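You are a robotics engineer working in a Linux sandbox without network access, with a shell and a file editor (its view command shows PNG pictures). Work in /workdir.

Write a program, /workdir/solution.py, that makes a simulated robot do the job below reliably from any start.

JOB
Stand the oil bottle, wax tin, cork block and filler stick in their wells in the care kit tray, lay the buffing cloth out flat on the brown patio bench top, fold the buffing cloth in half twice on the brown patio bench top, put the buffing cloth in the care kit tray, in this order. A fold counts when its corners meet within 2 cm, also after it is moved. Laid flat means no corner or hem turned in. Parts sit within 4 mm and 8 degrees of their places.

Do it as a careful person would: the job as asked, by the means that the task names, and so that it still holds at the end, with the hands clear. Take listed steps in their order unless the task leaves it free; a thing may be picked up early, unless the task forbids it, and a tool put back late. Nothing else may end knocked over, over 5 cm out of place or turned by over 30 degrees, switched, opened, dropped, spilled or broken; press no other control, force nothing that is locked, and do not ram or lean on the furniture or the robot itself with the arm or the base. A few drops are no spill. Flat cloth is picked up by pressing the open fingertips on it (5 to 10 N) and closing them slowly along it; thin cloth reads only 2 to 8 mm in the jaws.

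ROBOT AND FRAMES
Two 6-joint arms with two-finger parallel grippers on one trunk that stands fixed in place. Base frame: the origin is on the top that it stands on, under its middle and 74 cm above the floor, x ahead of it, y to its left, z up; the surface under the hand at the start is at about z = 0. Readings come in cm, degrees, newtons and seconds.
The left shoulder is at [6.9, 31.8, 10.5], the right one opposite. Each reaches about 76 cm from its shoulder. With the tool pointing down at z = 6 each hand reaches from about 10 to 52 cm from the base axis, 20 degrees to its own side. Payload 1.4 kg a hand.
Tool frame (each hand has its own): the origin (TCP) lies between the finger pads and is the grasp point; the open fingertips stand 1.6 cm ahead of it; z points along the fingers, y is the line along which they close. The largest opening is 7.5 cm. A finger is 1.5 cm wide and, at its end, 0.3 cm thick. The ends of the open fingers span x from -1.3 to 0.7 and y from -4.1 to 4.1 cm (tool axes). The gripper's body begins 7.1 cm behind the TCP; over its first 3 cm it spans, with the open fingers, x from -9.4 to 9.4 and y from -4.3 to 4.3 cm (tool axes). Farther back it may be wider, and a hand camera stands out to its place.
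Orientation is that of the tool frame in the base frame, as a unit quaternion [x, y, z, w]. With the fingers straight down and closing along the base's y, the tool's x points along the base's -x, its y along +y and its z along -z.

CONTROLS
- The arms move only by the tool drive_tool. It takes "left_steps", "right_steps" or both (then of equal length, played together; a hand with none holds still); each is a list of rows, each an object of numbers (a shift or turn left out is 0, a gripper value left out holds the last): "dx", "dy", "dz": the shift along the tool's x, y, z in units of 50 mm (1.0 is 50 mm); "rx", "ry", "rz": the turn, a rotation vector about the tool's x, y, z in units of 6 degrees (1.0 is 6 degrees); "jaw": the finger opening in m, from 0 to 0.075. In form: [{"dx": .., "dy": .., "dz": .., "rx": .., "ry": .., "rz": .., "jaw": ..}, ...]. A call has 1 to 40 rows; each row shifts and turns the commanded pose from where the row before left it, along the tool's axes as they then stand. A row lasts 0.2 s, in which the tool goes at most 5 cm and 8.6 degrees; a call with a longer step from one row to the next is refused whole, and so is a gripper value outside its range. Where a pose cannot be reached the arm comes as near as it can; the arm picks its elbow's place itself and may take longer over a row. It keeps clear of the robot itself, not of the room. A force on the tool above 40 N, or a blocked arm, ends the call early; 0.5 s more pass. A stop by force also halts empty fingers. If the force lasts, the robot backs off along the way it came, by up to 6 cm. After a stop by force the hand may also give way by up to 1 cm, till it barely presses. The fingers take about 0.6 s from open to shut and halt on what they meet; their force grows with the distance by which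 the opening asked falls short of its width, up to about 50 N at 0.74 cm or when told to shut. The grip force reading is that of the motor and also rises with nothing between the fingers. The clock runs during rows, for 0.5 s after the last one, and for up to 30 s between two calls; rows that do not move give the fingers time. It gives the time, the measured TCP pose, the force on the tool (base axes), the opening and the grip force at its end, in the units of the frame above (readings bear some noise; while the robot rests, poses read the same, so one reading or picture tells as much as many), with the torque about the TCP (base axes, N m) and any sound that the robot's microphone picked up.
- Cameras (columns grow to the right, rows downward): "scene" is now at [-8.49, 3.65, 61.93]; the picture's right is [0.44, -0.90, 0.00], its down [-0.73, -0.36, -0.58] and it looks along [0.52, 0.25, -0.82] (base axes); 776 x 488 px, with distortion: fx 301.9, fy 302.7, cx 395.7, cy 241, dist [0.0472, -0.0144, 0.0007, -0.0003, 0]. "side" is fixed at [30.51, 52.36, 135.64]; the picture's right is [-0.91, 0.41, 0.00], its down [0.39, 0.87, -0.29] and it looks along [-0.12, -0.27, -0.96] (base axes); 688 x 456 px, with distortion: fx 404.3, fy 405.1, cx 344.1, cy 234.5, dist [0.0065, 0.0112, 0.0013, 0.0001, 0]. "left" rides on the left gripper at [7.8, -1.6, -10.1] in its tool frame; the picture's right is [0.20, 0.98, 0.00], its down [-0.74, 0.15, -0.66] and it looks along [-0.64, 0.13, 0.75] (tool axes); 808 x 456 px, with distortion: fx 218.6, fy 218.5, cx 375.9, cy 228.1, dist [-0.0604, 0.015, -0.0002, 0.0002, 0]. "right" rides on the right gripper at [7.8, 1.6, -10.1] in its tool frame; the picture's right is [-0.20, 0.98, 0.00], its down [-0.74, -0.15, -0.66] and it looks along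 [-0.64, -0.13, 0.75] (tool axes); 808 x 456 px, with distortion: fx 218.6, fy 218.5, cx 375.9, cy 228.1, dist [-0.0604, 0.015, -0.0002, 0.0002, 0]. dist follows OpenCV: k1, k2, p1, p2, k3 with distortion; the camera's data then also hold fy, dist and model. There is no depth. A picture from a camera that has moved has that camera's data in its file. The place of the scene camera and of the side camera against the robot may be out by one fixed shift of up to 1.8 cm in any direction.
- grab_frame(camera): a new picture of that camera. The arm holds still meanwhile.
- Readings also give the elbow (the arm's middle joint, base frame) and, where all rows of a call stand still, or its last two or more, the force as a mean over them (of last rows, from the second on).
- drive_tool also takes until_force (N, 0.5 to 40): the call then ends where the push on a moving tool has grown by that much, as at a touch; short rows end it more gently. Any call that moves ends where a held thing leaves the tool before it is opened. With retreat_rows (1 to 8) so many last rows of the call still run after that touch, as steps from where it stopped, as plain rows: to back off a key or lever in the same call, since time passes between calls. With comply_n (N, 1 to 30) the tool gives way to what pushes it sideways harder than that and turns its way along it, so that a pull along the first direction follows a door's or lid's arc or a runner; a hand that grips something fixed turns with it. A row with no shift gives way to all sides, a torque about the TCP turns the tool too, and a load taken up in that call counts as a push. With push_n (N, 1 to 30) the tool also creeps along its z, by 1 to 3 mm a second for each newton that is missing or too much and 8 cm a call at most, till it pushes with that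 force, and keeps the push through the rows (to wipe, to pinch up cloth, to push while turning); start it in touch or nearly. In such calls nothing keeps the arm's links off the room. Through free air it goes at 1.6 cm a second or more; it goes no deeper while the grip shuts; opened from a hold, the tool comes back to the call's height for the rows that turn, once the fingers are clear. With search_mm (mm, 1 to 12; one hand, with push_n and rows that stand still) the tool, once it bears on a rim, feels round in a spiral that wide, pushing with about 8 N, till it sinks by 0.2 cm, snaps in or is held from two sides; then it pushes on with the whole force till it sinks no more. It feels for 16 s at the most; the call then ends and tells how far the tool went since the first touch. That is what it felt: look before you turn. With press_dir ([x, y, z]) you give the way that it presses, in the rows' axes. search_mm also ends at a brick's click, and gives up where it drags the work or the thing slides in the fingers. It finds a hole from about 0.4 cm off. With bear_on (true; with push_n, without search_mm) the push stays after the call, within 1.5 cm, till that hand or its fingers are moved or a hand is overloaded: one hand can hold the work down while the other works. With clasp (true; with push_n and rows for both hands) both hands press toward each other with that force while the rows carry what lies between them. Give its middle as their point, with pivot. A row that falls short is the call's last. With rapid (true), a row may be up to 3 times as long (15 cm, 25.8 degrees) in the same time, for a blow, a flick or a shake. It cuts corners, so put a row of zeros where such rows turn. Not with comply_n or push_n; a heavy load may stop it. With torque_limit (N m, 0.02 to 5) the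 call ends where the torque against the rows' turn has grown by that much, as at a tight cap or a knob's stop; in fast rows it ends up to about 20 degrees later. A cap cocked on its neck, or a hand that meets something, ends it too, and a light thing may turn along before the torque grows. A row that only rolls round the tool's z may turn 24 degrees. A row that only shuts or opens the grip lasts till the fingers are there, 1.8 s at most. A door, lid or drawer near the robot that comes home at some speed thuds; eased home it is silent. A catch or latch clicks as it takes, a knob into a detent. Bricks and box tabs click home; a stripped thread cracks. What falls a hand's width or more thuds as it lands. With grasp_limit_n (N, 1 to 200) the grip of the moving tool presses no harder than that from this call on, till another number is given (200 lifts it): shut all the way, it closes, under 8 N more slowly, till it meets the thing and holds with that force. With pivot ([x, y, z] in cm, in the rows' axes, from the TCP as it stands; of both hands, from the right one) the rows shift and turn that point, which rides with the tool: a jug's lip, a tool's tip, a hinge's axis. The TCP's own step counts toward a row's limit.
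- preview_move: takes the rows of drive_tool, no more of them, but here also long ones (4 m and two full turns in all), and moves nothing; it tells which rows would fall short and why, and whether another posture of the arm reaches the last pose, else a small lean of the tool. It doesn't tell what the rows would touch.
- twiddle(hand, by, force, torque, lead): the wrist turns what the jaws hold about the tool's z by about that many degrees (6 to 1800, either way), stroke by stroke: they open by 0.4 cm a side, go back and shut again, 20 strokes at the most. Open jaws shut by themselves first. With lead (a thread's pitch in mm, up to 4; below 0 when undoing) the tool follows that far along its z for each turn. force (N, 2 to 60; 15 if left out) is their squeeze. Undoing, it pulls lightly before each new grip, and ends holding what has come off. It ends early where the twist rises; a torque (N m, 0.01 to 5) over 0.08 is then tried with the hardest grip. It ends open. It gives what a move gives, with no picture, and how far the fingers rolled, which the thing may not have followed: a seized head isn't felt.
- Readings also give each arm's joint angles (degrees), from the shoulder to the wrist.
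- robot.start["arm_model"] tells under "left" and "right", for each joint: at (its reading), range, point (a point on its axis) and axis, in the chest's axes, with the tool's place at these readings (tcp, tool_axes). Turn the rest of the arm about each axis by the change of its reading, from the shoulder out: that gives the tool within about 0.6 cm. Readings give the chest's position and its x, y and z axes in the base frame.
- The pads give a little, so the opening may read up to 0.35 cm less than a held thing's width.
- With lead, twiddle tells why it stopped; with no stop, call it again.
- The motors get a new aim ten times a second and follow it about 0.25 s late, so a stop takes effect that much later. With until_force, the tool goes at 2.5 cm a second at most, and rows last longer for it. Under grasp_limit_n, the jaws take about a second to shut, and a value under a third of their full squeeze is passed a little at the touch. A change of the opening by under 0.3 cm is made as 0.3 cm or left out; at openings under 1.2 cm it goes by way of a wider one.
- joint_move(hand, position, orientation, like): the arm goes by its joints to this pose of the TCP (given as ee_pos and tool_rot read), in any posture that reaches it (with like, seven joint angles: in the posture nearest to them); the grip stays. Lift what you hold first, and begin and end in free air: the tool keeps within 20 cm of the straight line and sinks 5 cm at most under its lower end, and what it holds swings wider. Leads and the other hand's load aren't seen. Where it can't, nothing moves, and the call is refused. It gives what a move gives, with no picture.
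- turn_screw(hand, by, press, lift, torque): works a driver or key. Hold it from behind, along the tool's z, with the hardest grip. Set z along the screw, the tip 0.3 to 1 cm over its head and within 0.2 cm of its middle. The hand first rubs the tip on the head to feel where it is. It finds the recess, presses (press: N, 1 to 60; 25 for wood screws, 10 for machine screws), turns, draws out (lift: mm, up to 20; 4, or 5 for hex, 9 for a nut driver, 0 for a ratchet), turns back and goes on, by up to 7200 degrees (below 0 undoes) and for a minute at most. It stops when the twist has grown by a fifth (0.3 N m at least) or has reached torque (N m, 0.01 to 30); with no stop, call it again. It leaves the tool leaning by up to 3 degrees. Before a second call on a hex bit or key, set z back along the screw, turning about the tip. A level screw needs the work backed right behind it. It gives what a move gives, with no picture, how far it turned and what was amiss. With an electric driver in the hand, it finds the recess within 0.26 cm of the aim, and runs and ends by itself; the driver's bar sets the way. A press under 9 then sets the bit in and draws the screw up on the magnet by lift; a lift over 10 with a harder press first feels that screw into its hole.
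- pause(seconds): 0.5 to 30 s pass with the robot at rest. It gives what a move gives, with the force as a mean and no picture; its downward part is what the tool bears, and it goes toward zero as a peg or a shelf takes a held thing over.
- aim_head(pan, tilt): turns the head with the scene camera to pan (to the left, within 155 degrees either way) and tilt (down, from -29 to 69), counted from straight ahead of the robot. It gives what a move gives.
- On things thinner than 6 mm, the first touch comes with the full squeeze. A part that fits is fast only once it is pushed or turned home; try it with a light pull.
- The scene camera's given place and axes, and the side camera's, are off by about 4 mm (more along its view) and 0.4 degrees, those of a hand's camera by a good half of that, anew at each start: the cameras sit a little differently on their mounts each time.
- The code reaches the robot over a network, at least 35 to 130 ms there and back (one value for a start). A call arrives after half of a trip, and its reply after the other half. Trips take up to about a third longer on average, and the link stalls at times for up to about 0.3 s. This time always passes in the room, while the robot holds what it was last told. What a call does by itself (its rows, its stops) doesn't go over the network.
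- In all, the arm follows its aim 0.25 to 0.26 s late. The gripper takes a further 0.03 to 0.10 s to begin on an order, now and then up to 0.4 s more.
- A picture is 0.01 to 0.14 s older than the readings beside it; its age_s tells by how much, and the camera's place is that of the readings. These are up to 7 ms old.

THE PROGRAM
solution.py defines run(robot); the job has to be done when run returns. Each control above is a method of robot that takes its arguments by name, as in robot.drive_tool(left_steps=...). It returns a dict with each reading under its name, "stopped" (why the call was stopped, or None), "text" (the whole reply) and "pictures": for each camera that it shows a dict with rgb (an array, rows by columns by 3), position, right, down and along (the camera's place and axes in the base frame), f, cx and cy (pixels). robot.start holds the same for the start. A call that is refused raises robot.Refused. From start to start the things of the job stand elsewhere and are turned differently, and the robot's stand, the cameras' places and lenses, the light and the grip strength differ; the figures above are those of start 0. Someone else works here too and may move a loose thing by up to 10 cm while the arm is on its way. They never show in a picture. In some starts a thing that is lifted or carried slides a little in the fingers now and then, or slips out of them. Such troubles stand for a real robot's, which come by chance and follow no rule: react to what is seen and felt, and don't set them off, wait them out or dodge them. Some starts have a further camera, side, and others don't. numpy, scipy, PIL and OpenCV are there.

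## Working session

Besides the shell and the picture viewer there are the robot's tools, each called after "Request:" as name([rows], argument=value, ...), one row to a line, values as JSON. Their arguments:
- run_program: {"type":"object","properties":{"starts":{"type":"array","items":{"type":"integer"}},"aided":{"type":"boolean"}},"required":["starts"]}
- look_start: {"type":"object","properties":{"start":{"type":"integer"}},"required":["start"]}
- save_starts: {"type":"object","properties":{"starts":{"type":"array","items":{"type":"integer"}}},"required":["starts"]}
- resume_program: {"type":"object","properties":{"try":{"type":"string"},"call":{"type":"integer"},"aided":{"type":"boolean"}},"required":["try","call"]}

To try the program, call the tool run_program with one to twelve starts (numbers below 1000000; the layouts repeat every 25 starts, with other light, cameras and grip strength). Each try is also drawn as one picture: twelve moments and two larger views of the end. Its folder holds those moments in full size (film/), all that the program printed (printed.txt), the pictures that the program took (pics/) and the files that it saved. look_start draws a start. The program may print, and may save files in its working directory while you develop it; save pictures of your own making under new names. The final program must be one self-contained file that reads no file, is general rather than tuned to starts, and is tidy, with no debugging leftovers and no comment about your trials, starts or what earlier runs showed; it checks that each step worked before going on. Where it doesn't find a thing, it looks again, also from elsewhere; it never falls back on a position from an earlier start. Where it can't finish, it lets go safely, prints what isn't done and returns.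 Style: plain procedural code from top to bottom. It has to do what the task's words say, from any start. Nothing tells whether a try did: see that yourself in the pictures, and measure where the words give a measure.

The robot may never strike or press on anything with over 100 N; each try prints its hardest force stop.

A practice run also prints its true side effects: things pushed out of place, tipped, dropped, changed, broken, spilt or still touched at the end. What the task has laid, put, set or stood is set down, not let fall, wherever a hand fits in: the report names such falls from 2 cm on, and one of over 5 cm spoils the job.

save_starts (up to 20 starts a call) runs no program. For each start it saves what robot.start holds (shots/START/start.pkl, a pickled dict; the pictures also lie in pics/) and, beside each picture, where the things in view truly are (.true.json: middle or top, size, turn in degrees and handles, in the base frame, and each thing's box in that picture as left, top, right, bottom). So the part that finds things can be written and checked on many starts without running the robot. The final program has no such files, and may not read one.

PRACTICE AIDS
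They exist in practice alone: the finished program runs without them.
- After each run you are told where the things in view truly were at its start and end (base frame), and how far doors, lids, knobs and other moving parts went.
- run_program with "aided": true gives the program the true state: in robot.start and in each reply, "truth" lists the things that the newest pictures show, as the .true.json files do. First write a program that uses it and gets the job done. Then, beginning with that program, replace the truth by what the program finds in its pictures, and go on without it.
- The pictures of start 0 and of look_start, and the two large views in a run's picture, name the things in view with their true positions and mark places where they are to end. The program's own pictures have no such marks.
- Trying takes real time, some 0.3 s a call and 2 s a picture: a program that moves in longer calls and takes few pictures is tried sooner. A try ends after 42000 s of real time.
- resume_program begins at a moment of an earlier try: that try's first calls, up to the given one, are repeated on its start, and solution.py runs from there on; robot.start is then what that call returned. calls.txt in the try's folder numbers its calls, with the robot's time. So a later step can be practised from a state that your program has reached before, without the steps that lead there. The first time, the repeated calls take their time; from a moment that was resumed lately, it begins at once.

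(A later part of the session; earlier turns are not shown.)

```bash
cd /workdir/dev && cat src/70_cloth.py src/72_pinch.py; cat dbg.py
```

```text
# --------------------------------------------------------------------------- seeing the cloth


def yellowness(view):
    """Near 1 on the cloth, near 0 on wood and on white."""
    r, g, b = cv2.split(smooth(view, 0.7))
    return np.clip((g - b - 0.39 * (r - b)) / (g + b + 12) / 0.16, 0, 1) * (r > 0.9 * g)


def cloth_hue(view):
    """Like yellowness, but for close views, in which the cloth turns pale where it is seen at a slant."""
    r, g, b = cv2.split(smooth(view, 0.7))
    hue, sure = (g - b) / (np.abs(r - b) + 6), yellowness(view) > 0.9
    return np.clip(1 + (hue - (np.median(hue[sure]) if sure.any() else 0.7)) / 0.24, 0, 1) * (g - b > 0.14 * (g + b))


def cloth_light(view, sigma):
    """The logarithm of the brightness in the cloth's own colours."""
    return np.log(smooth(view, sigma)[..., :2].sum(-1) + 10)


def cloth_shape(job, view, z=0.2, cell=0.2):
    """The largest yellow patch, the tin aside, mapped on the level z, or None. Its outline runs anticlockwise."""
    tin = PARTS[1]
    hide_part(view, tin, seat_pose(job, tin))
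    ground = grid_points((-25, 75), (-75, 100), cell, z)
    yellow = sample(yellowness(view) * ~view.hidden, project(view, ground))
    on_pale_wood = inside(TRAY_HALF, (2, 0), place_points(invert(job.tray), ground), np.array([-3, -1.5]))
    mask = cv2.morphologyEx((yellow > np.where(on_pale_wood, 0.75, 0.5)).astype(np.uint8), cv2.MORPH_OPEN, np.ones((3, 3)))
    _, patches = cv2.connectedComponents(cv2.morphologyEx(mask, cv2.MORPH_CLOSE, np.ones((5, 5))))
    areas = np.bincount(patches.ravel(), ((yellow > 0.85) * (patches > 0)).ravel()) * cell ** 2
    if areas.max() < 30:
        return None
    contour = cv2.findContours((patches == areas.argmax()).astype(np.uint8), cv2.RETR_EXTERNAL, cv2.CHAIN_APPROX_NONE)[0][0]
    mask = cv2.drawContours(np.zeros_like(mask), [contour], 0, 1, -1)
    points = ground[mask > 0][:, :2]
    return SimpleNamespace(outline=ground[contour[:, 0, 1], contour[:, 0, 0], :2], points=points, middle=points.mean(0),
                           cover=len(points) * (cell / CLOTH_SIDE) ** 2, cell=cell, origin=ground[0, 0, :2], level=z,
                           depth=cv2.distanceTransform(mask, cv2.DIST_L2, 5) * cell)


def depth_in(shape, points):
    """How far points lie inside the shape's outline."""
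    return sample(shape.depth, ((points - shape.origin) / shape.cell)[..., ::-1])


def see_cloth(job):
    """Get the arms out of the way and look for the cloth: on the bench first, then to the sides."""
    park(job)
    shape = cloth_shape(job, look_towards(job, (36, -18)))
    if shape and shape.middle[1] < 25:
        return shape
    travel(job, {"left": rest_pose(job, "left", 0)})
    for place in ((10, 60), (30, 40), (30, -45)):
        shape = cloth_shape(job, look_towards(job, place))
        if shape:
            return shape
    raise Trouble("the cloth isn't in sight")


def bench_edge(job):
    """The x at which the reddish bench top ends ahead of the robot."""
    park(job)
    view, ground = look_towards(job, (36, -18)), grid_points((45, 75), (-36, -6), 0.25)
    r, g, _ = cv2.split(smooth(view, 1.0))
    redness = np.median(sample(np.log((r + 3) / (g + 3)), project(view, ground)), axis=1)
    return ground[4 + np.argmax(redness[:-8] - redness[8:]), 0, 0]


def hem_pixels(view, yellow, points, normals, reach):
    """Which of these points of an outline have the cloth's edge within reach along their normals, and the edge's pixels."""
    pixels = project(view, points[:, None] + np.linspace(-reach, reach, 41)[:, None] * normals[:, None])
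    inside = sample(yellow, pixels) > 0.5
    found = visible(view, pixels).all(1) & inside[:, :2].all(1) & ~inside[:, -2:].any(1)
    return found, project(view, points + ((inside.mean(1) - 0.5) * 2 * reach)[:, None] * normals)[found]


def aim_by_cloth(job, hand, shape):
    """Correct where the fingertips are reckoned to be, by the cloth's outline in the hand's picture."""
    job.errors[hand][6:9] -= job.aim[hand]
    job.aim[hand] = np.zeros(3)
    view, tip = look(job, hand), tip_of(tool(job, hand))
    reckoned, yellow, change = view.pose, cloth_hue(view), np.zeros(6)
    along = np.roll(shape.outline, -4, 0) - np.roll(shape.outline, 4, 0)
    normals = np.c_[along[:, 1], -along[:, 0], np.zeros(len(along))] / (np.linalg.norm(along, axis=1)[:, None] + 1e-9)
    points = np.c_[shape.outline, np.full(len(along), shape.level)]
    near = np.flatnonzero(np.linalg.norm(points - tip, axis=1) < 27)[::4]
    for reach in (4.0, 2.4, 1.4, 1.0):
        found, pixels = hem_pixels(view, yellow, points[near], normals[near], reach)
        if found.sum() < 8:
            return
        seen, facing = points[near[found]], normals[near[found]]

        def misfit(change):
            view.pose = nudge(reckoned, change)
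            off = ((on_plane(view, pixels, shape.level) - seen) * facing).sum(1)
            return np.r_[off / (0.15 + np.linalg.norm(seen - tip, axis=1) / 70), change / (0.6, 0.6, 0.5, 0.3, 0.3, 0.5)]

        change = least_squares(misfit, change, loss="soft_l1", max_nfev=15).x
        view.pose = nudge(reckoned, change)
    aim = at_height(compose(view.pose, compose(invert(reckoned), (tip, np.eye(3))))[0] - tip, 0)
    # More than this comes of folds that stand high, not of the arm.
    job.aim[hand] = aim * (norm(aim) < 2)
    job.errors[hand][6:9] += job.aim[hand]
    job.trace("aim", hand, job.aim[hand], change[2:], found.sum(), round(np.median(np.abs(misfit(change))), 1))


def find_corner(job, hand, guess, outward):
    """Where a hand's camera sees a corner of the cloth whose two edges face these ways."""
    view, corner = look(job, hand), at_height(guess, 0.3)
    yellow = cloth_hue(view)
    for reach, (facing, sideways) in itertools.product((4.2, 1.2), (outward, outward[::-1])):
        points = corner - np.linspace(1, 6, 13)[:, None] * sideways
        found, pixels = hem_pixels(view, yellow, points, np.tile(facing, (len(points), 1)), reach)
        job.trace("    edge", found.sum(), end="")
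        if found.sum() > 2:
            corner = corner + facing * np.median((on_plane(view, pixels, 0.3) - corner) @ facing)
    job.trace("  corner", hand, ((corner - guess) @ np.transpose(outward)).round(2))
    return at_height(corner, 0)


def lies_open(job, corner, out):
    """Whether the right hand's camera sees a sharp tip and no pleat at a corner of the cloth, which points this way."""
    view, patch = look(job, "right"), grid_points((-9, 4), (-8, 8), 0.1, 0.3)
    pixels = project(view, place_points((corner, rot_z(heading(out))), patch))
    yellow = sample(cloth_hue(view), pixels) > 0.5
    patches = ndimage.label(yellow)[0]
    cloth = patches == np.bincount(patches.ravel(), yellow.ravel()).argmax()
    depths, inner = patch[cloth, 0], ndimage.binary_erosion(cloth, iterations=2) & visible(view, pixels)
    missing = (0.01 * np.sum(depths > depths[-10:].min() - 1.25) - 2.25) / 3
    light = sample(cloth_light(view, 1.0), pixels) * inner
    pleat = np.sort((ndimage.black_tophat(light, 7) * inner).ravel())[-15]
    job.trace("  tip", corner.round(), round(missing, 2), round(pleat, 2))
    job.hook("tip")
    return max(missing, 5.8 * pleat) < job.blunt_tip


def cloth_reach(job, hand, line):
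    """How far the cloth reaches to the left and to the right of a line through the fingertips, by the hand's camera."""
    view, frame = look(job, hand), (at_height(tip_of(tool(job, hand)), 0.2), rot_z(line))
    band, yellow = grid_points((0, 4), (8, 23), 0.1) * (1 if hand == "left" else -1, 1, 1), cloth_hue(view)
    inside = [sample(yellow, project(view, place_points(frame, band * (1, side, 1)))) > 0.5 for side in (1, -1)]
    return [8 + 0.1 * np.median(np.cumprod(rows | np.roll(rows, -6, 1) & (np.arange(rows.shape[1]) < 140), 1).sum(1)) for rows in inside]


def sharp_corners(outline, most=125):
    """Indices of the points where an outline turns a corner of at most so many degrees."""
    ahead, behind = np.roll(outline, -18, 0) - outline, np.roll(outline, 18, 0) - outline
    angles = np.degrees(np.arctan2(ahead[:, 0] * behind[:, 1] - ahead[:, 1] * behind[:, 0], (ahead * behind).sum(1))) % 360
    angles += np.arange(len(angles)) * 1e-6
    least = np.min([np.roll(angles, shift) for shift in range(-15, 16)], axis=0)
    return np.flatnonzero((angles == least) & (angles < most))


def stretches(outline, corners, first, way):
    """Stretches of an outline from one of its corners, one way round: where each ends, how far it bows, and if at a corner."""
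    order = (first + way * np.arange(len(outline) // 2)) % len(outline)
    points = outline[order] - outline[first]
    lengths = np.linalg.norm(points, axis=1) + 1e-9
    inward = way * np.tril(points[:, None, 0] * points[:, 1] - points[:, None, 1] * points[:, 0]) / lengths[:, None]
    bows = np.maximum(-inward, inward / 2).max(1)
    ends = {*np.flatnonzero(np.isin(order, corners)), *(np.argmax(lengths > length) for length in (21, 24.5, 28, 31.5))}
    return [(outline[order[end]], bows[end], order[end] in corners) for end in ends if 19 < lengths[end] < CLOTH_SIDE + 3]


def four_sides(shape):
    """The quadrilateral that fits a shape: its corners, anticlockwise from the far left, the sides that follow them,
    how much cloth is missing at each corner, and how far the far side is shifted to the left against the near one."""
    centre, size, angle = cv2.minAreaRect(shape.outline.astype(np.float32))
    corners = cv2.boxPoints((centre, size, angle)).astype(float)
    turn = wrap(angle, 90)
    corners = corners[np.argsort([(heading(corner - centre) - turn) % 360 for corner in corners])]
    for band in (4.0, 2.0, 1.2):
        lines = []
        for a, b in zip(corners, np.roll(corners, -1, 0)):
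            along, out = (shape.outline - a) @ unit(b - a) / norm(b - a), (shape.outline - a) @ direction(heading(b - a) - 90)
            points = shape.outline[(np.abs(along - 0.5) < 0.42) & (np.abs(out) < band)]
            dx, dy, x, y = cv2.fitLine(np.r_[points, [a, b]].astype(np.float32), cv2.DIST_L1, 0, 0.01, 0.01).ravel()
            lines.append((-dy, dx, dy * x - dx * y))
        crossings = np.cross(np.roll(lines, 1, 0), lines)
        corners = crossings[:, :2] / crossings[:, 2:]
    tips = np.array([shape.outline[np.argsort(shape.outline @ unit(shape.middle - corner))[:3]].mean(0) for corner in corners])
    return SimpleNamespace(corners=corners, sides=np.linalg.norm(np.roll(corners, -1, 0) - corners, axis=1),
                           gaps=np.linalg.norm(shape.points - corners[:, None], axis=-1).min(1),
                           shear=(norm(tips[0] - tips[2]) - norm(tips[1] - tips[3])) / math.sqrt(2))
# --------------------------------------------------------------------------- pinching the cloth


def pinch_pose(job, hand, point, yaw):
    """The most upright clear pose, short of a straight arm, with level fingertips on a point and the tool turned to a heading."""
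    level, options = float(ground_level(job, at_height(point, 0))), []
    for pitch in range(-36, 41, 4):
        poses = [tip_pose(at_height(point, level + z), attitude(yaw, pitch)) for z in (0, 4)]
        joints = [joints_for(job, hand, pose, 6) for pose in poses]
        if all(q is not None for q in joints):
            options.append((abs(pitch - 1) + max(0, STRETCHED - joints[0][2]), poses))
    return next((poses[0] for _, poses in sorted(options, key=lambda option: option[0]) if clearance(job, hand, poses, 5).min() > 1.5), None)


def pinch_near(job, hand, shape, target, yaw, margin, skews):
    """The cost and pose of the best pinch near a point of the outline, with both fingertips well on the cloth.

    skews gives the cost of each turn of the tool away from the heading yaw.
    """
    points = shape.points[np.linalg.norm(shape.points - target, axis=1) < 8]
    options = []
    for skew, cost in skews.items():
        across = direction(yaw + skew + 90) * PINCH_OPENING / 2
        fits = np.min([depth_in(shape, points + side * across) for side in (-1, 0, 1)], axis=0) > margin
        if fits.any():
            point = points[np.argmin(np.linalg.norm(points - target, axis=1) + 100 * ~fits)]
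            pose = pinch_pose(job, hand, point, yaw + skew)
            if pose:
                failures = sum(norm(point - spot) < 2.5 for spot in job.failed_spots)
                options.append((cost + norm(point - target) + 5 * (1 + pose[1][2, 2]) + 4 * failures, pose))
    return min(options, key=lambda option: option[0], default=(math.inf, None))


def yaw_of(pose):
    return wrap(heading(pose[1][:, 1]) - 90)


def bear_down(job, spots, forces, heights=(), shares=(0.6, 1)):
    """Bring the fingertips down at these poses through these heights and press with growing shares of these forces."""
    follow(job, {hand: [must_reach(job, hand, above(pose, z)) for z in (*heights, *[0.1] * len(shares))] for hand, pose in spots.items()},
           forces={hand: np.r_[np.zeros(len(heights)), shares] * forces[hand] for hand in spots})


def press(job, spots, forces):
    """Settle just over these poses, then put the fingertips down and press with these forces."""
    come_to(job, {hand: above(pose, 1.6) for hand, pose in spots.items()})
    bear_down(job, spots, forces, (1.2, 0.7, 0.3, 0.1), (0.2, 0.5, 0.8, 1))


def ease_off(job, spots, force):
    """Take the weight off pressed fingertips bit by bit before they rise, so that they don't drag the cloth along."""
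    heights, shares = (0.1, 0.1, 0.1, 0.1, 0.5, 1.2, 2.2, 3.2, 4, 4), np.r_[0.7, 0.45, 0.2, np.zeros(7)]
    follow(job, {hand: [must_reach(job, hand, above(pose, z)) for z in heights] for hand, pose in spots.items()},
           forces=dict.fromkeys(spots, shares * force))


def shut_along(job, spots, force, opening, pressed=True):
    """Close the pressed fingertips slowly to an opening; should a call be stopped, press again and go on."""
    for _ in range(8):
        try:
            if not pressed:
                bear_down(job, spots, dict.fromkeys(spots, force))
            steps = 1 + int(max(width(job, hand) - opening for hand in spots) / 0.45)
            return set_jaws(job, {hand: np.linspace(width(job, hand), opening, steps + 1)[1:] if opening else [0] * 3
                                  for hand in spots}, grasp_limit_n=200)
        except Trouble:
            pressed = False


def pinch(job, spots, force=7.0, gathered=1.3):
    """Press the open fingertips on the cloth at these poses and close them along it, easing off for the last squeeze."""
    press(job, spots, dict.fromkeys(spots, force))
    shut_along(job, spots, force, gathered)
    shut_along(job, spots, 4.0, 0, False)


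def holds_cloth(job, hand):
    return 0.165 < width(job, hand) < 3


def let_go(job, hands, opening=PINCH_OPENING, rise=6.0):
    """Open the fingers and lift them off the cloth."""
    set_jaws(job, {hand: [opening] for hand in hands})
    carry(job, {hand: [tip_of(tool(job, hand)) + rise * UP] for hand in hands}, step=2)
< truncated lines 270-303 >
..., 3.5)
    raise Trouble("the fingers don't get hold of the cloth")


def landing_pose(job, hand, point, yaw):
    """A clear pose with level fingertips on a point, turned from this heading by as little as the arm needs."""
    for turn in sorted(range(-112, 113, 8), key=abs):
        pose = pinch_pose(job, hand, point, yaw + turn)
        if pose:
            return pose
    raise Trouble(f"the {hand} hand can't get down at {np.round(point, 1)}")


def lay_start(landing, way, height, swing=0.0):
    """Where the fingertips wait before they lay the cloth along a way that ends at the landing pose."""
    return tip_of(landing) + at_height(swing * unit(way) - way, height + swing / 4)


def draw_down(job, landings, way, height, swing=0.0, profile=SWOOP):
    """Draw the hanging cloth down along the bench; a swing back first makes its lower edge land further behind."""
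    shares, levels = np.array(profile)
    curve = np.c_[np.outer(shares - 1, way), np.maximum(levels * height, 1.5)]
    lengths = np.r_[0, np.cumsum(np.linalg.norm(np.diff(curve, axis=0), axis=1))]
    marks = np.r_[np.arange(0 if swing else 2, lengths[-1] - 4, 3.9), lengths[-1] - np.array([3.5, 1.6, 0.5, 0])]
    offsets = [at_height(share * swing * unit(way) - way, height + swing / 4) for share in (0.62, 0.24) if swing]
    offsets += list(np.array([np.interp(marks, lengths, values) for values in curve.T]).T)
    paths = {}
    for hand, landing in landings.items():
        start, paths[hand] = tool(job, hand), [job.q[hand]]
        for offset, share in zip(offsets, np.clip((np.arange(len(offsets)) - 1) / (len(offsets) - 4), 0, 1)):
            pose = nearest_pose(job, hand, tip_of(landing) + offset, blend(start, landing, share)[1], paths[hand][-1])
            paths[hand].append(must_reach(job, hand, pose))
    follow(job, {hand: path[1:] for hand, path in paths.items()})


def put_cloth_down(job):
    """After a mishap, lower what the hands may still hold, beside the tray or where they are, and get them clear."""
    for _ in range(4):
        tips = {hand: tip_of(tool(job, hand)) for hand in HANDS}
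        high = {hand: tip for hand, tip in tips.items() if width(job, hand) < 3 and tip[2] > 6}
        try:
            if high:
                middle = np.mean(list(high.values()), axis=0)
                shift = at_height((36, -20) if len(high) == 2 or "right" in high else (30, left_lane(job) - 8), middle[2]) - middle
                shift *= middle[1] < 40
                carry(job, {hand: [tip + shift, at_height(tip + shift, 4)] for hand, tip in high.items()},
                      {hand: attitude(bearing(hand, tip + shift), 20) for hand, tip in high.items()})
            low = [hand for hand in HANDS if width(job, hand) < 3 or tip_of(tool(job, hand))[2] < 3]
            return let_go(job, low) if low else None
        except Trouble:
            pass
    set_jaws(job, {hand: [PINCH_OPENING] for hand in HANDS})
"""dev helpers: truth, logging"""
import os,sys,pickle,time,core
from core import *
np.set_printoptions(precision=2,suppress=True,linewidth=200)
def start_no(): return int(os.getcwd().split('start')[-1])
LOGF=None
def log(*a,**k):
    global LOGF
    if LOGF is None: LOGF=open('log.txt','w')
    print(*a,file=LOGF,flush=True,**k)
class Spy:
    """wraps robot: remembers truth, keeps pictures"""
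    def __init__(s,robot): s.r=robot; s.start=robot.start; s.Refused=robot.Refused; s.truth={t['name']:t for t in robot.start.get('truth') or []}; s.n=0; s.pics=[]; s.calls=0; s.t0=time.time(); s.cmd={h:read_pose(robot.start,h) for h in HANDS}; s.moves=[]
    def __getattr__(s,name):
        f=getattr(s.r,name)
        def g(**kw):
            r=f(**kw); s.calls+=1
            if name=='drive_tool':
                for h in HANDS:
                    if h+'_steps' not in kw: continue
                    Q=[]
                    for w in kw[h+'_steps']:
                        s.cmd[h]=compose(s.cmd[h],(5*np.array([w.get(k,0) for k in('dx','dy','dz')]),rot(6*np.array([w.get(k,0) for k in('rx','ry','rz')])))); Q.append(inverse(h,s.cmd[h]))
                    if r['stopped']: s.cmd[h]=read_pose(r,h)
                    s.moves.append((h,Q,inverse(h,read_pose(r,h)),r['stopped'],s.calls))
            if name=='grab_frame':
                s.n+=1; s.truth.update({t['name']:t for t in r.get('truth') or []}); s.seen=[t['name'] for t in r.get('truth') or []]
            elif r.get('stopped'): log('STOPPED',name,r['stopped'][:170],*([] if 'held thing' in r['stopped'] else ['\n   WHERE',s.calls,[f.name for f in __import__('traceback').extract_stack()[-7:-3]],*[(h,np.round(r[h+'_ee_pos'],1).tolist(),np.round(r[h+'_joint angles']).tolist(),r[h+'_force'],[np.round([w.get(k,0) for k in('dx','dy','dz','rx','ry','rz')],1).tolist() for w in kw.get(h+'_steps',[])[:3]]) for h in HANDS],'PREV',s.prev]))
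            elif name=='drive_tool' and 'out of reach' in r['text']: log('SHORT',[l for l in r['text'].splitlines() if 'out of reach' in l],[np.round(r[h+'_ee_pos']).tolist() for h in HANDS],[np.round(r[h+'_joint angles']).tolist() for h in HANDS])
            s.prev=[(np.round(r[h+'_ee_pos'],1).tolist(),r[h+'_force']) for h in HANDS if h+'_force' in r]
            return r
        return g
_look=core.look
def look(job,camera,tag=''):
    v=_look(job,camera); v.cam=camera; v.tag=tag; v.truth=dict(job.robot.truth); v.reading={k:x for k,x in job.reading.items() if k not in('pictures','text','truth','arm_model')}; v.arms={h:job.q[h].copy() for h in HANDS}
    w=SimpleNamespace(**vars(v)); os.makedirs('v',exist_ok=True); w.file=f'v/{len(job.robot.pics):03d}.png'; cv2.imwrite(w.file,v.rgb,[cv2.IMWRITE_PNG_COMPRESSION,1]); w.rgb=None; w.hidden=np.packbits(v.hidden); w.call=job.robot.calls
    job.robot.pics.append(w); return v
core.look=look
def dump(job):
    job.trace=job.hook=None
    pickle.dump((SimpleNamespace(**{k:v for k,v in vars(job).items() if k!='robot'}),job.robot.pics),open('views.pkl','wb'))
def load(run,keep=None):
    job,V=pickle.load(open(f'/workdir/runs/{run}/views.pkl','rb')); V=[v for v in V if not keep or keep(v)]; job.trace=print
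    for v in V:
        v.rgb=cv2.imread(f'/workdir/runs/{run}/{v.file}') if hasattr(v,'file') else cv2.imdecode(v.png,1); v.hidden=np.unpackbits(v.hidden)[:v.rgb[:,:,0].size].reshape(v.rgb.shape[:2])>0
    return job,V
def keep(job,name): pickle.dump(SimpleNamespace(**{k:v for k,v in vars(job).items() if k not in('robot','reading','trace','hook')}),open(f'job_{name}.pkl','wb')); log('KEEP',name,'calls',job.robot.calls,'t',job.reading['time'])
def restore(robot,run,name):
    job=pickle.load(open(f'/workdir/runs/{run}/job_{name}.pkl','rb')); job.robot=robot; job.trace=log; job.failed_spots=[]; job.hook=lambda name:cloth(job,'h '+name); note(job,robot.start); job.load=getattr(job,'load',dict.fromkeys(HANDS,np.zeros((0,3)))); return job
def miss(job,hand,pose):
    p,R=tool(job,hand); return p-pose[0],rotvec(R@pose[1].T)
def cloth(job,tag,cam='scene'):
    look(job,cam,tag); return truth_log(job,tag)
def truth_log(job,tag):
    t=job.robot.truth['buffing cloth']; C=np.array(t['own_corners'])
    log('CLOTH',tag,'' if 'buffing cloth' in job.robot.seen else 'STALE',C.tolist(),t['lies_open'],'t',job.reading['time'],'calls',job.robot.calls)
    return C
def tag(job,name): job.robot.pics[-1].tag=name
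def spread(C): return round(max(norm(a[:2]-b[:2]) for a in C for b in C),1)
def wrap_fn(name,after=None,before=None):
    f=getattr(core,name)
    def g(*a,**k):
        if before: before(*a,**k)
        r=f(*a,**k)
        if after: after(r,*a,**k)
        return r
    setattr(core,name,g); globals()[name]=g
def _take(job,shape,spots,**k):
    [v for v in job.robot.pics if v.cam=='scene'][-1].spots=spots
wrap_fn('take',before=_take)
def _pinched(r,job,spots,*a,**k):
    for h,p in spots.items(): log('  pinch',h,tip_of(p)[:2].round(1),'yaw',round(heading(p[1][:,1])-90),'tilt',round(math.degrees(math.acos(-p[1][2,2]))),'off',(tip_of(tool(job,h))-tip_of(p)).round(1),'w',width(job,h))
wrap_fn('pinch',_pinched)
def _pressed(r,job,spots,force,*a,**k):
    log('  press',force,*[((tip_of(tool(job,h))-tip_of(p)).round(1),job.reading[h+'_force']) for h,p in spots.items()])
wrap_fn('press',_pressed)
def true_parts(job,seated=True):
    for part in PARTS:
        job.places[part.name]=compose(job.tray,(at_height(part.seat,.6),np.eye(3)))

def parts_from_truth(job):
    for part in PARTS:
        for n,t in job.robot.truth.items():
            if n.endswith(part.name): job.places[part.name]=(at_height(t['centre'],t['foot_top_z'][0]),rot_z(t['yaw']+90))
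def state(job,name):
    shape=see_cloth(job); t=job.robot.truth['buffing cloth']['lies_open']; tag(job,f'{name} {t} {shape.cover:.2f}'); C=truth_log(job,name)
    if shape.cover>.7 or name[0]!='s':
        q=four_sides(shape); log('  quad',q.corners.round(1).tolist(),'sides',q.sides.round(1),'gaps',q.gaps.round(1)); shape.quad=q
    if name[0]!='s':
        D=np.linalg.norm(C[:,None]-C,axis=-1); log('  pairs',np.sort(D[np.triu_indices(4,1)]).round(1))
    return shape,t
def guarded(f):
    def run(robot):
        import traceback
        box=[]
        try: f(Spy(robot),box)
        except Exception as e: log('FAILED',traceback.format_exc()[-900:])
        finally:
            if box: dump(box[0])
    return run
def end_job(robot,run):
    job=pickle.load(open(f'/workdir/runs/{run}/views.pkl','rb'))[0]; job.robot=robot; job.trace=log; note(job,robot.start); return job
def corners(job): return np.array(job.robot.truth['buffing cloth']['own_corners'])
def closeup(job,hand,point,tag,yaw=None,z=7):
    yaw=bearing(hand,point) if yaw is None else yaw
    p=at_height(np.array(point[:2])-3*direction(yaw),z)
    travel(job,{hand:nearest_pose(job,hand,p,attitude(yaw,10),job.q[hand])},{hand:7.5}); note(job,job.robot.pause(seconds=.5)); look(job,hand,tag); return truth_log(job,tag)
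def dist(job,tag,cam='scene'):
    C=cloth(job,tag,cam); log('  d01 d12 d23 d30 d02 d13',[float(round(norm(C[i]-C[j]),1)) for i,j in ((0,1),(1,2),(2,3),(3,0),(0,2),(1,3))]); return C
def take_at(job,pts,yaws=None):
    spots={h:pinch_pose(job,h,np.array(p[:2]),(yaws or {}).get(h,0)) for h,p in pts.items()}
    travel(job,{h:above(p,4) for h,p in spots.items()},dict.fromkeys(spots,4)); pinch(job,spots); return spots
def rapid(job,hands,offsets):
    rows={}
    for h in hands:
        base=job.command[h]; poses=[base]+[(base[0]+np.array(o[:3],float),rot(np.array(o[3:6] if len(o)>3 else (0,0,0),float))@base[1]) for o in offsets]
        rows[h]=[row_between(a,b) for a,b in zip(poses,poses[1:])]; job.command[h]=poses[-1]
    drive(job,rows,rapid=True)
def jshake(job,hands,dqs):
    rows={}
    for h in hands:
        q=inverse(h,job.command[h]); poses=[job.command[h]]+[forward(h,q+np.array(d,float)) for d in dqs]
        rows[h]=[row_between(a,b) for a,b in zip(poses,poses[1:])]; job.command[h]=poses[-1]
    t=job.reading['time']; drive(job,rows,rapid=True); log('  shake took',round(job.reading['time']-t,1),len(dqs),[l for l in job.reading['text'].split('\n') if 'reach' in l or 'stop' in l])
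def variant():
    import fcntl
    with open('/workdir/dev/queue.txt','r+') as f:
        fcntl.flock(f,fcntl.LOCK_EX); L=f.read().splitlines(); f.seek(0); f.truncate(); f.write('\n'.join(L[1:]))
    log('VARIANT',L[0]); return SimpleNamespace(**eval('dict(%s)'%L[0]))
def flat108(robot,box):
    job=restore(robot,'042_start108','parts'); box.append(job)
    travel(job,{h:above(rest_pose(job,h),1) for h in HANDS})
    return job,state(job,'s5')[0]
def pairs(job,tag,cam='scene',P=((0,1),(3,2))):
    look(job,cam,tag); C=corners(job); log('PAIRS',tag,*[(C[j]-C[i]).round(1) for i,j in P],'z',C[:,2],'tips',*[tip_of(tool(job,h)).round(1) for h in HANDS],'w',[width(job,h) for h in HANDS],'' if 'buffing cloth' in job.robot.seen else 'STALE'); return C
def move_tips(job,routes,axes,step=2.5): carry(job,routes,axes,step)
def half108(robot,box,run='052_start108'):
    job=end_job(robot,run); box.append(job); job.hook=lambda n:None
    job.command={h:read_pose(robot.start,h) for h in HANDS}
    for k in range(2): travel(job,{h:above(rest_pose(job,h),1-k) for h in HANDS})
    return job,state(job,'f1')[0]
LIMIT=[1900]
def save(job): pickle.dump(SimpleNamespace(**{k:v for k,v in vars(job).items() if k not in('robot','reading','trace','hook')}),open(f'job_{job.robot.calls}.pkl','wb'))
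def hooks(job):
    job.trace=log; count=itertools.count()
    def hook(name,shape=None):
        if name in('open','in','deep','shut','lshut','arc','swept','end'):
            if name=='open': tag(job,name); C=corners(job); o=np.argsort(-C[:,0]); job.order=[*sorted(o[:2],key=lambda k:C[k,2]),*sorted(o[2:],key=lambda k:-C[k,2])]
            else:
                if name in('lshut','arc','swept'): look(job,'left',name)
                look(job,'right',name)
            C=corners(job)[job.order]; t=tip_of(tool(job,'right')); save(job); log('  call',job.robot.calls)
            return log('#',name.ljust(6),'B',C[0],'rel',*(C[1:]-C[0]).round(1),'MAX %.1f'%max(norm(a-b) for a in C for b in C),'| held-tip',*(C[2:]-t).round(1),'z %.1f'%t[2],'w',[width(job,h) for h in HANDS],'' if 'buffing cloth' in job.robot.seen else 'STALE')
        if name=='tip': return tag(job,name)
        if name=='stag': tag(job,'stag'); C=corners(job); C=C[np.argsort(C[:,2])]; return log('  true',*(C[1:]-C[0]).round(1),'dy %.1f dx %.1f MAX %.1f'%(np.ptp(C[:,1]),np.ptp(C[:,0]),max(norm(a-b) for a in C for b in C)))
        if name in('sshut','sin','sunder'): look(job,'left',name)
        if shape is None: look(job,'scene')
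        t=job.robot.truth['buffing cloth']; C=np.array(t['own_corners']); D=np.sort(np.linalg.norm(C[:,None]-C,axis=-1)[np.triu_indices(4,1)]).round(1); k=next(count)
        s=f"@{k} {name} call {job.robot.calls} t {job.reading['time']:.0f} open {t['lies_open']}"+('' if 'buffing cloth' in job.robot.seen else ' STALE')
        if shape is not None:
            s+=f' cover {shape.cover:.2f}'
            if name!='flat' or shape.cover>.8: q=four_sides(shape); s+=f' sides {q.sides.round(1)} gaps {q.gaps.round(1)}'+(f' shear {q.shear:.1f}' if shape.cover>.8 else '')
            pickle.dump(SimpleNamespace(**{k:v for k,v in vars(job).items() if k not in('robot','reading','trace','hook')}),open(f'job_{job.robot.calls}.pkl','wb'))
        if name!='flat': s+=f' pairs {D} w {[width(job,h) for h in HANDS]}'
        if name=='flat' and job.reading['time']>LIMIT[0]: log(s); raise KeyError('time')
        log(s); log('   C',C.tolist()); [v for v in job.robot.pics if v.cam=='scene'][-1].tag=f"{name}{k} {t['lies_open']}"
    job.hook=hook
def resume(robot,box,run,call):
    job=pickle.load(open(f'/workdir/runs/{run}/job_{call}.pkl','rb')); job.robot=robot; job.aim=getattr(job,'aim',dict.fromkeys(HANDS,np.zeros(3))); job.on_cloth=True; job.berth=1.2; job.next_hem=getattr(job,'next_hem',-90); job.edge=getattr(job,'edge',job.tray[0][0]+29.5); note(job,robot.start); box.append(job); hooks(job); return job
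```

```bash
cd /workdir/dev && cat src/74_flatten.py src/76_fold.py
```

```text
# --------------------------------------------------------------------------- laying the cloth out


def left_lane(job):
    """The y along which the left hand works beside the tray."""
    return min(place_points(job.tray, box_corners((-16.5, 16.5), (-12.8, 12.8), (0,)))[:, 1].min() - 6, -3.0)


def hem_place(job, hand, outward, apart):
    """Where a hand ends up that lays the cloth inward, or outward as far as the left arm reaches."""
    lane = left_lane(job)
    far = ARM_BASE["left"][0] + math.sqrt(56.5 ** 2 - min(45.0, ARM_BASE["left"][1] - lane) ** 2)
    return np.array((far if outward else 21.5, lane - apart * (hand == "right")))


def draw_out(job, shape):
    """Lift the cloth by an outlying tip and draw it out along the bench; gives the way that its tail points."""
    options = []
    for tip, hand in itertools.product(shape.outline[sharp_corners(shape.outline, 150)], HANDS):
        yaw = bearing(hand, tip) + wrap(heading(tip - shape.middle) - bearing(hand, tip), 180)
        cost, pose = pinch_near(job, hand, shape, tip, yaw, 1.6, {skew: abs(skew) / 30 for skew in range(-75, 76, 25)})
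        options.append((cost - norm(tip - shape.middle) + 4 * (hand == "left"), hand, pose))
    _, hand, pose = min(options, key=lambda option: option[0], default=(0, None, None))
    if not pose:
        raise Trouble("the cloth is out of reach")
    take(job, shape, {hand: pose}, aim=False)
    head = np.array((20, -22) if hand == "left" else (24, -36))
    way, landing = head - (53, left_lane(job) - 1), landing_pose(job, hand, head, bearing(hand, head))
    start, finish = bearing(hand, pose[0]), lay_start(landing, way, 47)
    carry(job, {hand: [at_height(tip_of(pose), 20), round_base(hand, 29, start, 55)]}, {hand: attitude(start, 20)}, 3.5)
    arc = [easy_pose(job, hand, round_base(hand, 28, angle, 56), pitch=60) for angle in np.linspace(start, bearing(hand, finish), 4)[1:]]
    follow(job, joint_paths(job, {hand: arc}))
    carry(job, {hand: [finish]}, {hand: landing[1]})
    note(job, job.robot.pause(seconds=2))
    draw_down(job, {hand: landing}, way, 47)
    let_go(job, [hand])
    return -unit(way)


def skew_costs(job):
    """For each hand and way of laying, the drawback of each turn of the jaws against the hem: askew they hold badly,
    and one that the arm can't keep till the end twists the corner."""
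    costs = {}
    for hand, outward in itertools.product(HANDS, (True, False)):
        skews = np.arange(-105 if hand == "left" else -45, 106, 15)
        kept = np.array([skew for skew in skews if pinch_pose(job, hand, hem_place(job, hand, outward, 31), skew)] + [360])
        costs[hand, outward] = {skew: 1.2 * abs(math.sin(math.radians(2 * skew))) + abs(skew) / 150 + np.abs(kept - skew).min() / 14
                                for skew in skews}
    return costs


def landing_poses(job, plan, apart):
    return {hand: landing_pose(job, hand, hem_place(job, hand, plan.outward, apart), yaw_of(plan.spots[hand]) - plan.yaw) for hand in HANDS}


def plan_lay(job, shape, ends, skews):
    """How the left and the right hand take the cloth at two points of its outline and which way they lay it, or None."""
    yaw = wrap(heading(ends[0] - ends[1]) - 90)
    outward = (shape.middle - ends[0]) @ direction(yaw) < 0
    if abs(yaw) > 120:
        return None
    costs, poses = zip(*(pinch_near(job, hand, shape, end, yaw, 1.2, skews[hand, outward]) for hand, end in zip(HANDS, ends)))
    if not all(poses):
        return None
    plan = SimpleNamespace(cost=sum(costs) + (not outward), spots=dict(zip(HANDS, poses)), yaw=yaw, outward=outward, ends=ends)
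    landings = landing_poses(job, plan, max(norm(tip_of(poses[0]) - tip_of(poses[1])), 17))
    gaps = [arm_gap(job, {hand: must_reach(job, hand, raised(job, hand, pose, height)) for hand, pose in spots.items()})
            for spots, height in ((plan.spots, 0), (plan.spots, 13), (landings, 0))]
    return plan if min(gaps) > 3 else None


def choose_hold(job, shape, trail):
    """The plan to lift the cloth by a corner that has trailed, and as much of a hem beside it as lies open; or None."""
    edge, holds, best = shape.outline, [], (-math.inf, None)
    corners, skews = sharp_corners(edge, 135), skew_costs(job)
    for first, way in itertools.product(corners, (1, -1)):
        lag = (edge[corners] @ trail).max() - edge[first] @ trail
        for end, bow, at_corner in stretches(edge, corners, first, way):
            length = norm(end - edge[first])
            merit = min(length, CLOTH_SIDE) - 1.2 * max(0, lag - 2) - 2.5 * max(0, bow - 0.9 - 0.04 * length) + 5 * (at_corner and length > 31)
            holds += [(merit + 4 * (length < 31), (edge[first], end)), (merit, (end, edge[first]))]
    for merit, ends in sorted(holds, key=lambda hold: -hold[0]):
        plan = plan_lay(job, shape, ends, skews) if merit - 6 > max(best[0], -5) else None
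        if plan and merit - plan.cost > best[0]:
            best = merit - plan.cost, plan
    job.trace("hold", round(best[0], 1))
    return best[1]


def hands_apart(job):
    return norm(tip_of(tool(job, "left")) - tip_of(tool(job, "right")))


def stretch(job):
    """Draw the right hand away till the taut cloth holds it back; gives the distance between the hands."""
    tip, apart = tip_of(tool(job, "right")), hands_apart(job)
    for extra in np.arange(1.5, 1.25 * CLOTH_SIDE - apart, 1.5):
        carry(job, {"right": [tip - (0, extra, 0)]})
        if apart + extra - hands_apart(job) > 1.3:
            break
    return hands_apart(job)


def lay_out(job, shape, plan):
    """Lift the cloth with both hands, stretch it and draw it down on the bench; gives the way that its tail points."""
    take(job, shape, plan.spots)
    start, height, swing, profile = (24, 33, 11, SWOOP) if plan.outward else (job.edge + 1.5, 36.5, 0, DRAG)
    way = np.array([hem_place(job, "left", plan.outward, 0)[0] - start, 0])
    spots, routes = landing_poses(job, plan, max(hands_apart(job) - 1, 17)), {}
    carry(job, {hand: [at_height(tip_of(tool(job, hand)), 13)] for hand in HANDS})
    for hand in HANDS:
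        first, last = tip_of(tool(job, hand)), lay_start(spots[hand], way, height, swing)
        routes[hand] = [at_height((first + last) / 2, 27), last]
    carry(job, routes, {hand: spots[hand][1] for hand in HANDS})
    spots = landing_poses(job, plan, stretch(job) - 0.3)
    job.trace("apart", round(hands_apart(job), 1), [(round(wrap(yaw_of(plan.spots[h]) - plan.yaw)), round(yaw_of(spots[h]))) for h in HANDS])
    draw_down(job, spots, way, height, swing, profile)
    bear_down(job, spots, dict.fromkeys(HANDS, 3.0), (0.8, 0.3), (0.2, 0.5, 0.8, 1))
    # The inner fingers stay put while the outer ones spread the corners.
    spread = {hand: spots[hand][1][:2, 1] * np.clip(spots[hand][1][:2, 1] @ (2 * np.sign(way[0]), side), -2.4, 2.4)
              for hand, side in zip(HANDS, (1.2, -2.4))}
    stroke(job, spots, spread, dict.fromkeys(HANDS, np.linspace(1.3, PINCH_OPENING + 0.5, 5)))
    return -unit(way)


def smooth_corner(job, shape, quad, k):
    """Look closely at a corner of the spread cloth; if need be, stroke it outward, press it down and draw it to where it belongs.

    Gives whether it is seen to lie open in the end.
    """
    def poses(corner, yaw):
        return [nearest_pose(job, "right", corner - back * out + z * UP, attitude(yaw))
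                for back, z in ((3.8 + 1.8 * slack, 0.9), (1.5 + 1.3 * slack, 0.65), (0.5 + 1.3 * slack, 0), (0.5, 0))]

    def merit(yaw):
        return min(2, *clearance(job, "right", poses(corners[k], yaw), 0)) - abs(direction(yaw) @ out[:2])

    corners, slack = np.c_[quad.corners, np.zeros(4)], quad.gaps[k] * (quad.gaps[k] > CORNER_GAP)
    sides = [unit(corners[k] - corners[k - step]) for step in (1, 3)]
    out = unit(sum(sides))
    yaw = max(range(-60, 61, 15), key=merit)
    hover(job, shape, {"right": above(poses(corners[k], yaw)[0], -1)}, 0)
    # From the robot's side it doesn't show whether a far corner stands up.
    if out[0] < 0 and not slack and lies_open(job, corners[k], out):
        return True
    start, halfway, landing, end = poses(corners[k] if slack else find_corner(job, "right", corners[k], sides), yaw)
    if clearance(job, "right", [start, halfway, end], 0).min() > 1:
        come_to(job, {"right": start})
        glide(job, {"right": [halfway, above(landing, 0.3)]}, 0.5)
        bear_down(job, {"right": landing}, {"right": 2.5}, shares=(0.3, 0.7, 1))
        follow(job, {"right": [must_reach(job, "right", blend(landing, end, share)) for share in eased(6)]}, forces={"right": [2.5] * 9})
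        ease_off(job, {"right": end}, 2.5)
    return lies_open(job, corners[k], out)


def draw_square(job, shape, quad):
    """Press on the flat cloth near both ends of its shorter diagonal, and draw these apart."""
    first = int(quad.shear > 0)
    ends = dict(zip(HANDS, quad.corners[first::2]))
    ways = {hand: unit(end - shape.middle) for hand, end in ends.items()}
    spots = {hand: landing_pose(job, hand, end - 7 * ways[hand], bearing(hand, end)) for hand, end in ends.items()}
    hover(job, None, spots, 1.3)
    wanted = hands_apart(job) + 0.7 * abs(quad.shear) + 0.5
    press(job, spots, dict.fromkeys(HANDS, 2.5))
    for extra in np.arange(0.5, 4.2, 0.3):
        job.trace("  pull", round(extra, 1), round(hands_apart(job) - wanted, 2))
        if hands_apart(job) > wanted:
            break
        follow(job, {hand: [must_reach(job, hand, nearest_pose(job, hand, tip_of(pose) + at_height(extra * ways[hand], 0.1), pose[1], job.q[hand]))]
                     for hand, pose in spots.items()}, forces=dict.fromkeys(HANDS, [2.5]))
    carry(job, {hand: [tip_of(tool(job, hand)) + 5 * UP] for hand in HANDS}, step=2)


def turn_round(job, shape, turn, radius):
    """Turn the cloth where it lies, by two fingertips so far from its middle."""
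    touch = radius * direction(90 - turn / 2)
    slide(job, shape.middle, np.array([job.edge - 26, left_lane(job) - 19]), turn, {"left": touch, "right": -touch}, 0, 5.0)


def hold_other_hem(job, shape):
    """Turn the spread cloth till a side hem faces the robot; gives its shape then, and the plan to lay it by that hem or None.

    It is turned the same way as before, so that each hem has its turn at the far side, unless one near corner is plainly the worse.
    """
    quad = four_sides(shape)
    worse = quad.gaps[2] - quad.gaps[1] + (quad.sides[0] - quad.sides[2]) / 2
    if abs(worse) > 0.8 and quad.sides[1::2].min() > 33.3:
        job.next_hem = 90 * np.sign(worse)
    angle = facing_side(shape, job.next_hem)[2]
    for _ in range(4):
        turn = np.clip(1.15 * wrap(180 - angle), -65, 65)
        turn_round(job, shape, turn, 12)
        shape = see_cloth(job)
        job.hook("turned", shape)
        angle = facing_side(shape, angle + 0.75 * turn)[2]
        ends = [shape.outline[np.argmax(shape.outline @ direction(angle + side))] for side in (-45, 45)]
        plan = plan_lay(job, shape, ends, skew_costs(job)) if abs(wrap(180 - angle)) < 38 else None
        if plan:
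            return shape, plan
    return shape, choose_hold(job, shape, direction(angle))


def neaten(job, shape):
    """Smooth the corners of a cloth that is all but flat, and draw it square. Gives its shape, and whether it lies flat then."""
    smoothed, pulls = False, 0
    while shape.cover > 0.96:
        quad = four_sides(shape)
        if quad.sides.min() < 33.4 or quad.sides.max() > 38 or quad.gaps.max() > (CORNER_GAP + 0.4 if smoothed else 4.5):
            break
        if not smoothed:
            for k in (1, 2, 3, 0):
                if not smooth_corner(job, shape, quad, k):
                    # A crease may keep a corner's tip up for good, so each time a little more is let pass.
                    job.next_hem, job.blunt_tip = -90 if k < 2 else 90, job.blunt_tip + 0.06
                    return see_cloth(job), False
            smoothed = True
        elif shape.cover > 0.99 and quad.sides.min() > 34.2 and abs(quad.shear) < 0.5 + 0.15 * pulls:
            return shape, True
        elif pulls < 3:
            draw_square(job, shape, quad)
            pulls += 1
        else:
            break
        shape = see_cloth(job)
        job.hook("flat", shape)
    return shape, False


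def lay_flat(job):
    """Lift and lay the cloth, each time by corners that trailed the time before, till it is seen to lie flat and square.

    A corner or hem that is tucked under is made to trail over the bench's edge, which hooks it out.
    """
    trail, best, stalls = np.zeros(2), 0.0, 0
    for _ in range(60):
        try:
            shape = see_cloth(job)
            job.hook("flat", shape)
            shape, flat = neaten(job, shape)
            if flat:
                return shape
            best, stalls = (shape.cover, 0) if shape.cover > best + 0.03 else (best, stalls + 1)
            if trail[0] > 0.95 and shape.cover > 0.86:
                trail = -trail
                shape, plan = hold_other_hem(job, shape)
            elif stalls >= 3 and 0.42 < shape.cover < 0.86:
                trail, best = np.zeros(2), 0.0
                job.trace("turn round")
                turn_round(job, shape, -80, 9)
                continue
            else:
                plan = choose_hold(job, shape, trail) if shape.middle[1] < left_lane(job) + 6 else None
            if plan:
                job.trace("lay", np.array(plan.ends).round().tolist(), round(plan.yaw), plan.outward)
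            trail = lay_out(job, shape, plan) if plan else draw_out(job, shape)
            job.failed_spots = []
        except Trouble as trouble:
            job.trace("TROUBLE", trouble)
            put_cloth_down(job)
    raise Trouble("the cloth doesn't come to lie flat")
# --------------------------------------------------------------------------- the first fold


def facing_side(shape, angle):
    """The middle of a four-sided shape's side that faces most nearly a heading, that of the side opposite, and
    the heading which the first one faces."""
    corners = four_sides(shape).corners
    middles = (corners + np.roll(corners, -1, 0)) / 2
    side = np.argmax([unit(middles[k] - middles[k - 2]) @ direction(angle) for k in range(4)])
    return middles[side], middles[side - 2], heading(middles[side] - middles[side - 2])


def centre_on(job, shape, spots, line, opening):
    """Hover over poses on a line across the cloth; gives them shifted to where it reaches equally far on both sides."""
    hover(job, shape, spots, opening)
    centred = {}
    for hand, (position, axes) in spots.items():
        left, right = cloth_reach(job, hand, line)
        across = at_height(direction(line + 90), 0)
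        shift = (tip_of(tool(job, hand)) - tip_of(spots[hand])) @ across + (left - right) / 2
        job.trace("  centre", hand, round(left, 1), round(right, 1), round(shift, 1))
        centred[hand] = position + across * shift * (abs(shift) < 1.2 and abs(left + right - CLOTH_SIDE) < 2), axes
    job.hook("centred")
    return centred


def check_halves(job, line):
    """The cloth has to slope down from the fingers equally far on both sides of a line."""
    note(job, job.robot.pause(seconds=0.5))
    reach = np.array([cloth_reach(job, hand, line) for hand in HANDS])
    job.trace("  tent", reach.round(1).tolist())
    job.hook("tent")
    if np.abs(reach[:, 0] - reach[:, 1] - 0.1).max() > 1.25:
        raise Trouble("the cloth isn't held by its middle")


def drape(job, spots, line):
    """Lift the cloth by the line between two pinches till its halves hang together beyond the bench's edge, and draw it in."""
    first, apart = tip_of(spots["left"])[:2], norm((tip_of(spots["left"]) - tip_of(spots["right"]))[:2])
    edge, lane = job.edge, left_lane(job)

    def move(stops):
        routes = {hand: [] for hand in HANDS}
        for (point, z, share), hand in itertools.product(stops, HANDS):
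            angle = line + share * (-89 - line)
            tip = at_height(point + (hand == "right") * (apart + 0.3 + 0.7 * share) * direction(angle), z)
            axes = rot(at_height(30 * share * direction(angle), 0)) @ rot_z(angle - line) @ spots[hand][1]
            routes[hand].append(nearest_pose(job, hand, tip, axes, job.q[hand]))
        follow(job, joint_paths(job, routes, 2))

    if not all(holds_cloth(job, hand) for hand in HANDS):
        raise Trouble("the fingers don't get hold of the cloth's middle")
    move([(first, 7, 0)])
    check_halves(job, line)
    move([(first + way * ((46, lane) - first), z, share) for way, z, share in ((0, 11, 0.2), (0.1, 15, 0.5), (0.3, 19, 0.8), (1, 20, 1))])
    move([((edge + 4.5, lane + 2), 20, 1)])
    note(job, job.robot.pause(seconds=1))
    job.hook("hang")
    move([((edge + 4.5, lane + 1), 13, 1)] + [((x, lane), z, 1) for x, z in ((edge + 1.5, 9), (edge - 4, 9.5), (edge - 21, 9), (29, 4.5))])
    set_jaws(job, dict.fromkeys(HANDS, [PINCH_OPENING]))
    carry(job, {hand: [tip_of(tool(job, hand)) + (0, side, 5), tip_of(tool(job, hand)) + (3, 4 * side, 9)]
                for hand, side in zip(HANDS, (1, -1))}, step=2)


def see_fold(job, length, excess=2.2, gap=2.5):
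    """Look at the folded cloth, which has to be a rectangle of that length, without layers that stand out."""
    shape = see_cloth(job)
    job.hook("fold", shape)
    quad = four_sides(shape)
    off = np.sort(quad.sides) - (FOLDED_SIDE, FOLDED_SIDE, length, length)
    if off.min() < -5 or off.max() > excess or quad.gaps.max() > gap:
        raise Trouble("the fold has come out askew")
    return shape


def fold_once(job, shape):
    """Fold the flat cloth by the middles of its side hems; the fold ends up towards the robot."""
    for _ in range(4):
        left, right, angle = facing_side(shape, 90)
        line = angle - 180
        spots = {"left": pinch_pose(job, "left", left + 1.6 * direction(line), line),
                 "right": pinch_pose(job, "right", right - 1.6 * direction(line), angle)}
        if all(spots.values()):
            break
        way = np.array([job.edge - 24, left_lane(job) - 15]) - shape.middle
        slide(job, shape.middle, shape.middle + way + unit(way), -wrap(angle, 90),
              {hand: 9 * unit(way) + side * 9 * direction(angle) for hand, side in zip(HANDS, (1, -1))}, 0, 4.0)
        shape = see_cloth(job)
        job.hook("moved", shape)
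    else:
        raise Trouble("the cloth is out of reach")
    spots = centre_on(job, shape, spots, line, RIDGE_OPENING)
    pinch(job, spots)
    drape(job, spots, line)
    return see_fold(job, CLOTH_SIDE + 0.7)


def slide(job, start, goal, turn, touches, opening, force):
    """Press fingertips on the cloth at these offsets from a point, and slide that to a goal with a turn.

    The hands draw apart a little on the way, which keeps the cloth taut.
    """
    def pose(hand, yaw, pitch, share, z=0.1):
        point = start + share * (goal - start) + rot_z(share * turn)[:2, :2] @ touches[hand] * (1 + 0.1 * share ** 0.7)
        axes = attitude(yaw + (share - 0.5) * turn)
        return nearest_pose(job, hand, at_height(point, z), rot(-pitch * rot_z(bearing(hand, point))[:, 1]) @ axes)

    def options(hand):
        for offset, pitch in itertools.product(range(-60, 61, 30), (0, 20)):
            yaw = bearing(hand, tip_of(pose(hand, 0, 0, 0.5))) + offset
            poses = [pose(hand, yaw, pitch, share) for share in (0, 0.5, 1)]
            twist = max(abs(wrap(yaw_of(p) - yaw - share * turn)) for p, share in zip(poses, (-0.5, 0, 0.5)))
            merit = min(3, clearance(job, hand, poses, opening + 1).min()) - twist / 8 - pitch / 60 - abs(offset) / 600
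            yield SimpleNamespace(hand=hand, merit=merit, stance=(hand, yaw, pitch), joints=[must_reach(job, hand, p) for p in poses])

    def merit(choice):
        return sum(option.merit for option in choice) + min(
            4, *(arm_gap(job, {**job.q, **{option.hand: option.joints[k] for option in choice}}) for k in range(3)))

    stances = {option.hand: option.stance for option in max(itertools.product(*map(options, touches)), key=merit)}
    shares = eased(max(3, norm(goal - start) + 0.22 * abs(turn)) / 1.5 + 1)
    travel(job, {hand: pose(*stance, 0, 3.5) for hand, stance in stances.items()}, dict.fromkeys(stances, opening))
    press(job, {hand: pose(*stance, 0) for hand, stance in stances.items()}, dict.fromkeys(stances, force))
    follow(job, {hand: [must_reach(job, hand, pose(*stance, share)) for share in shares] for hand, stance in stances.items()},
           forces=dict.fromkeys(stances, [force] * len(shares)))
    carry(job, {hand: [tip_of(tool(job, hand)) + 6 * UP] for hand in stances}, step=2)
```

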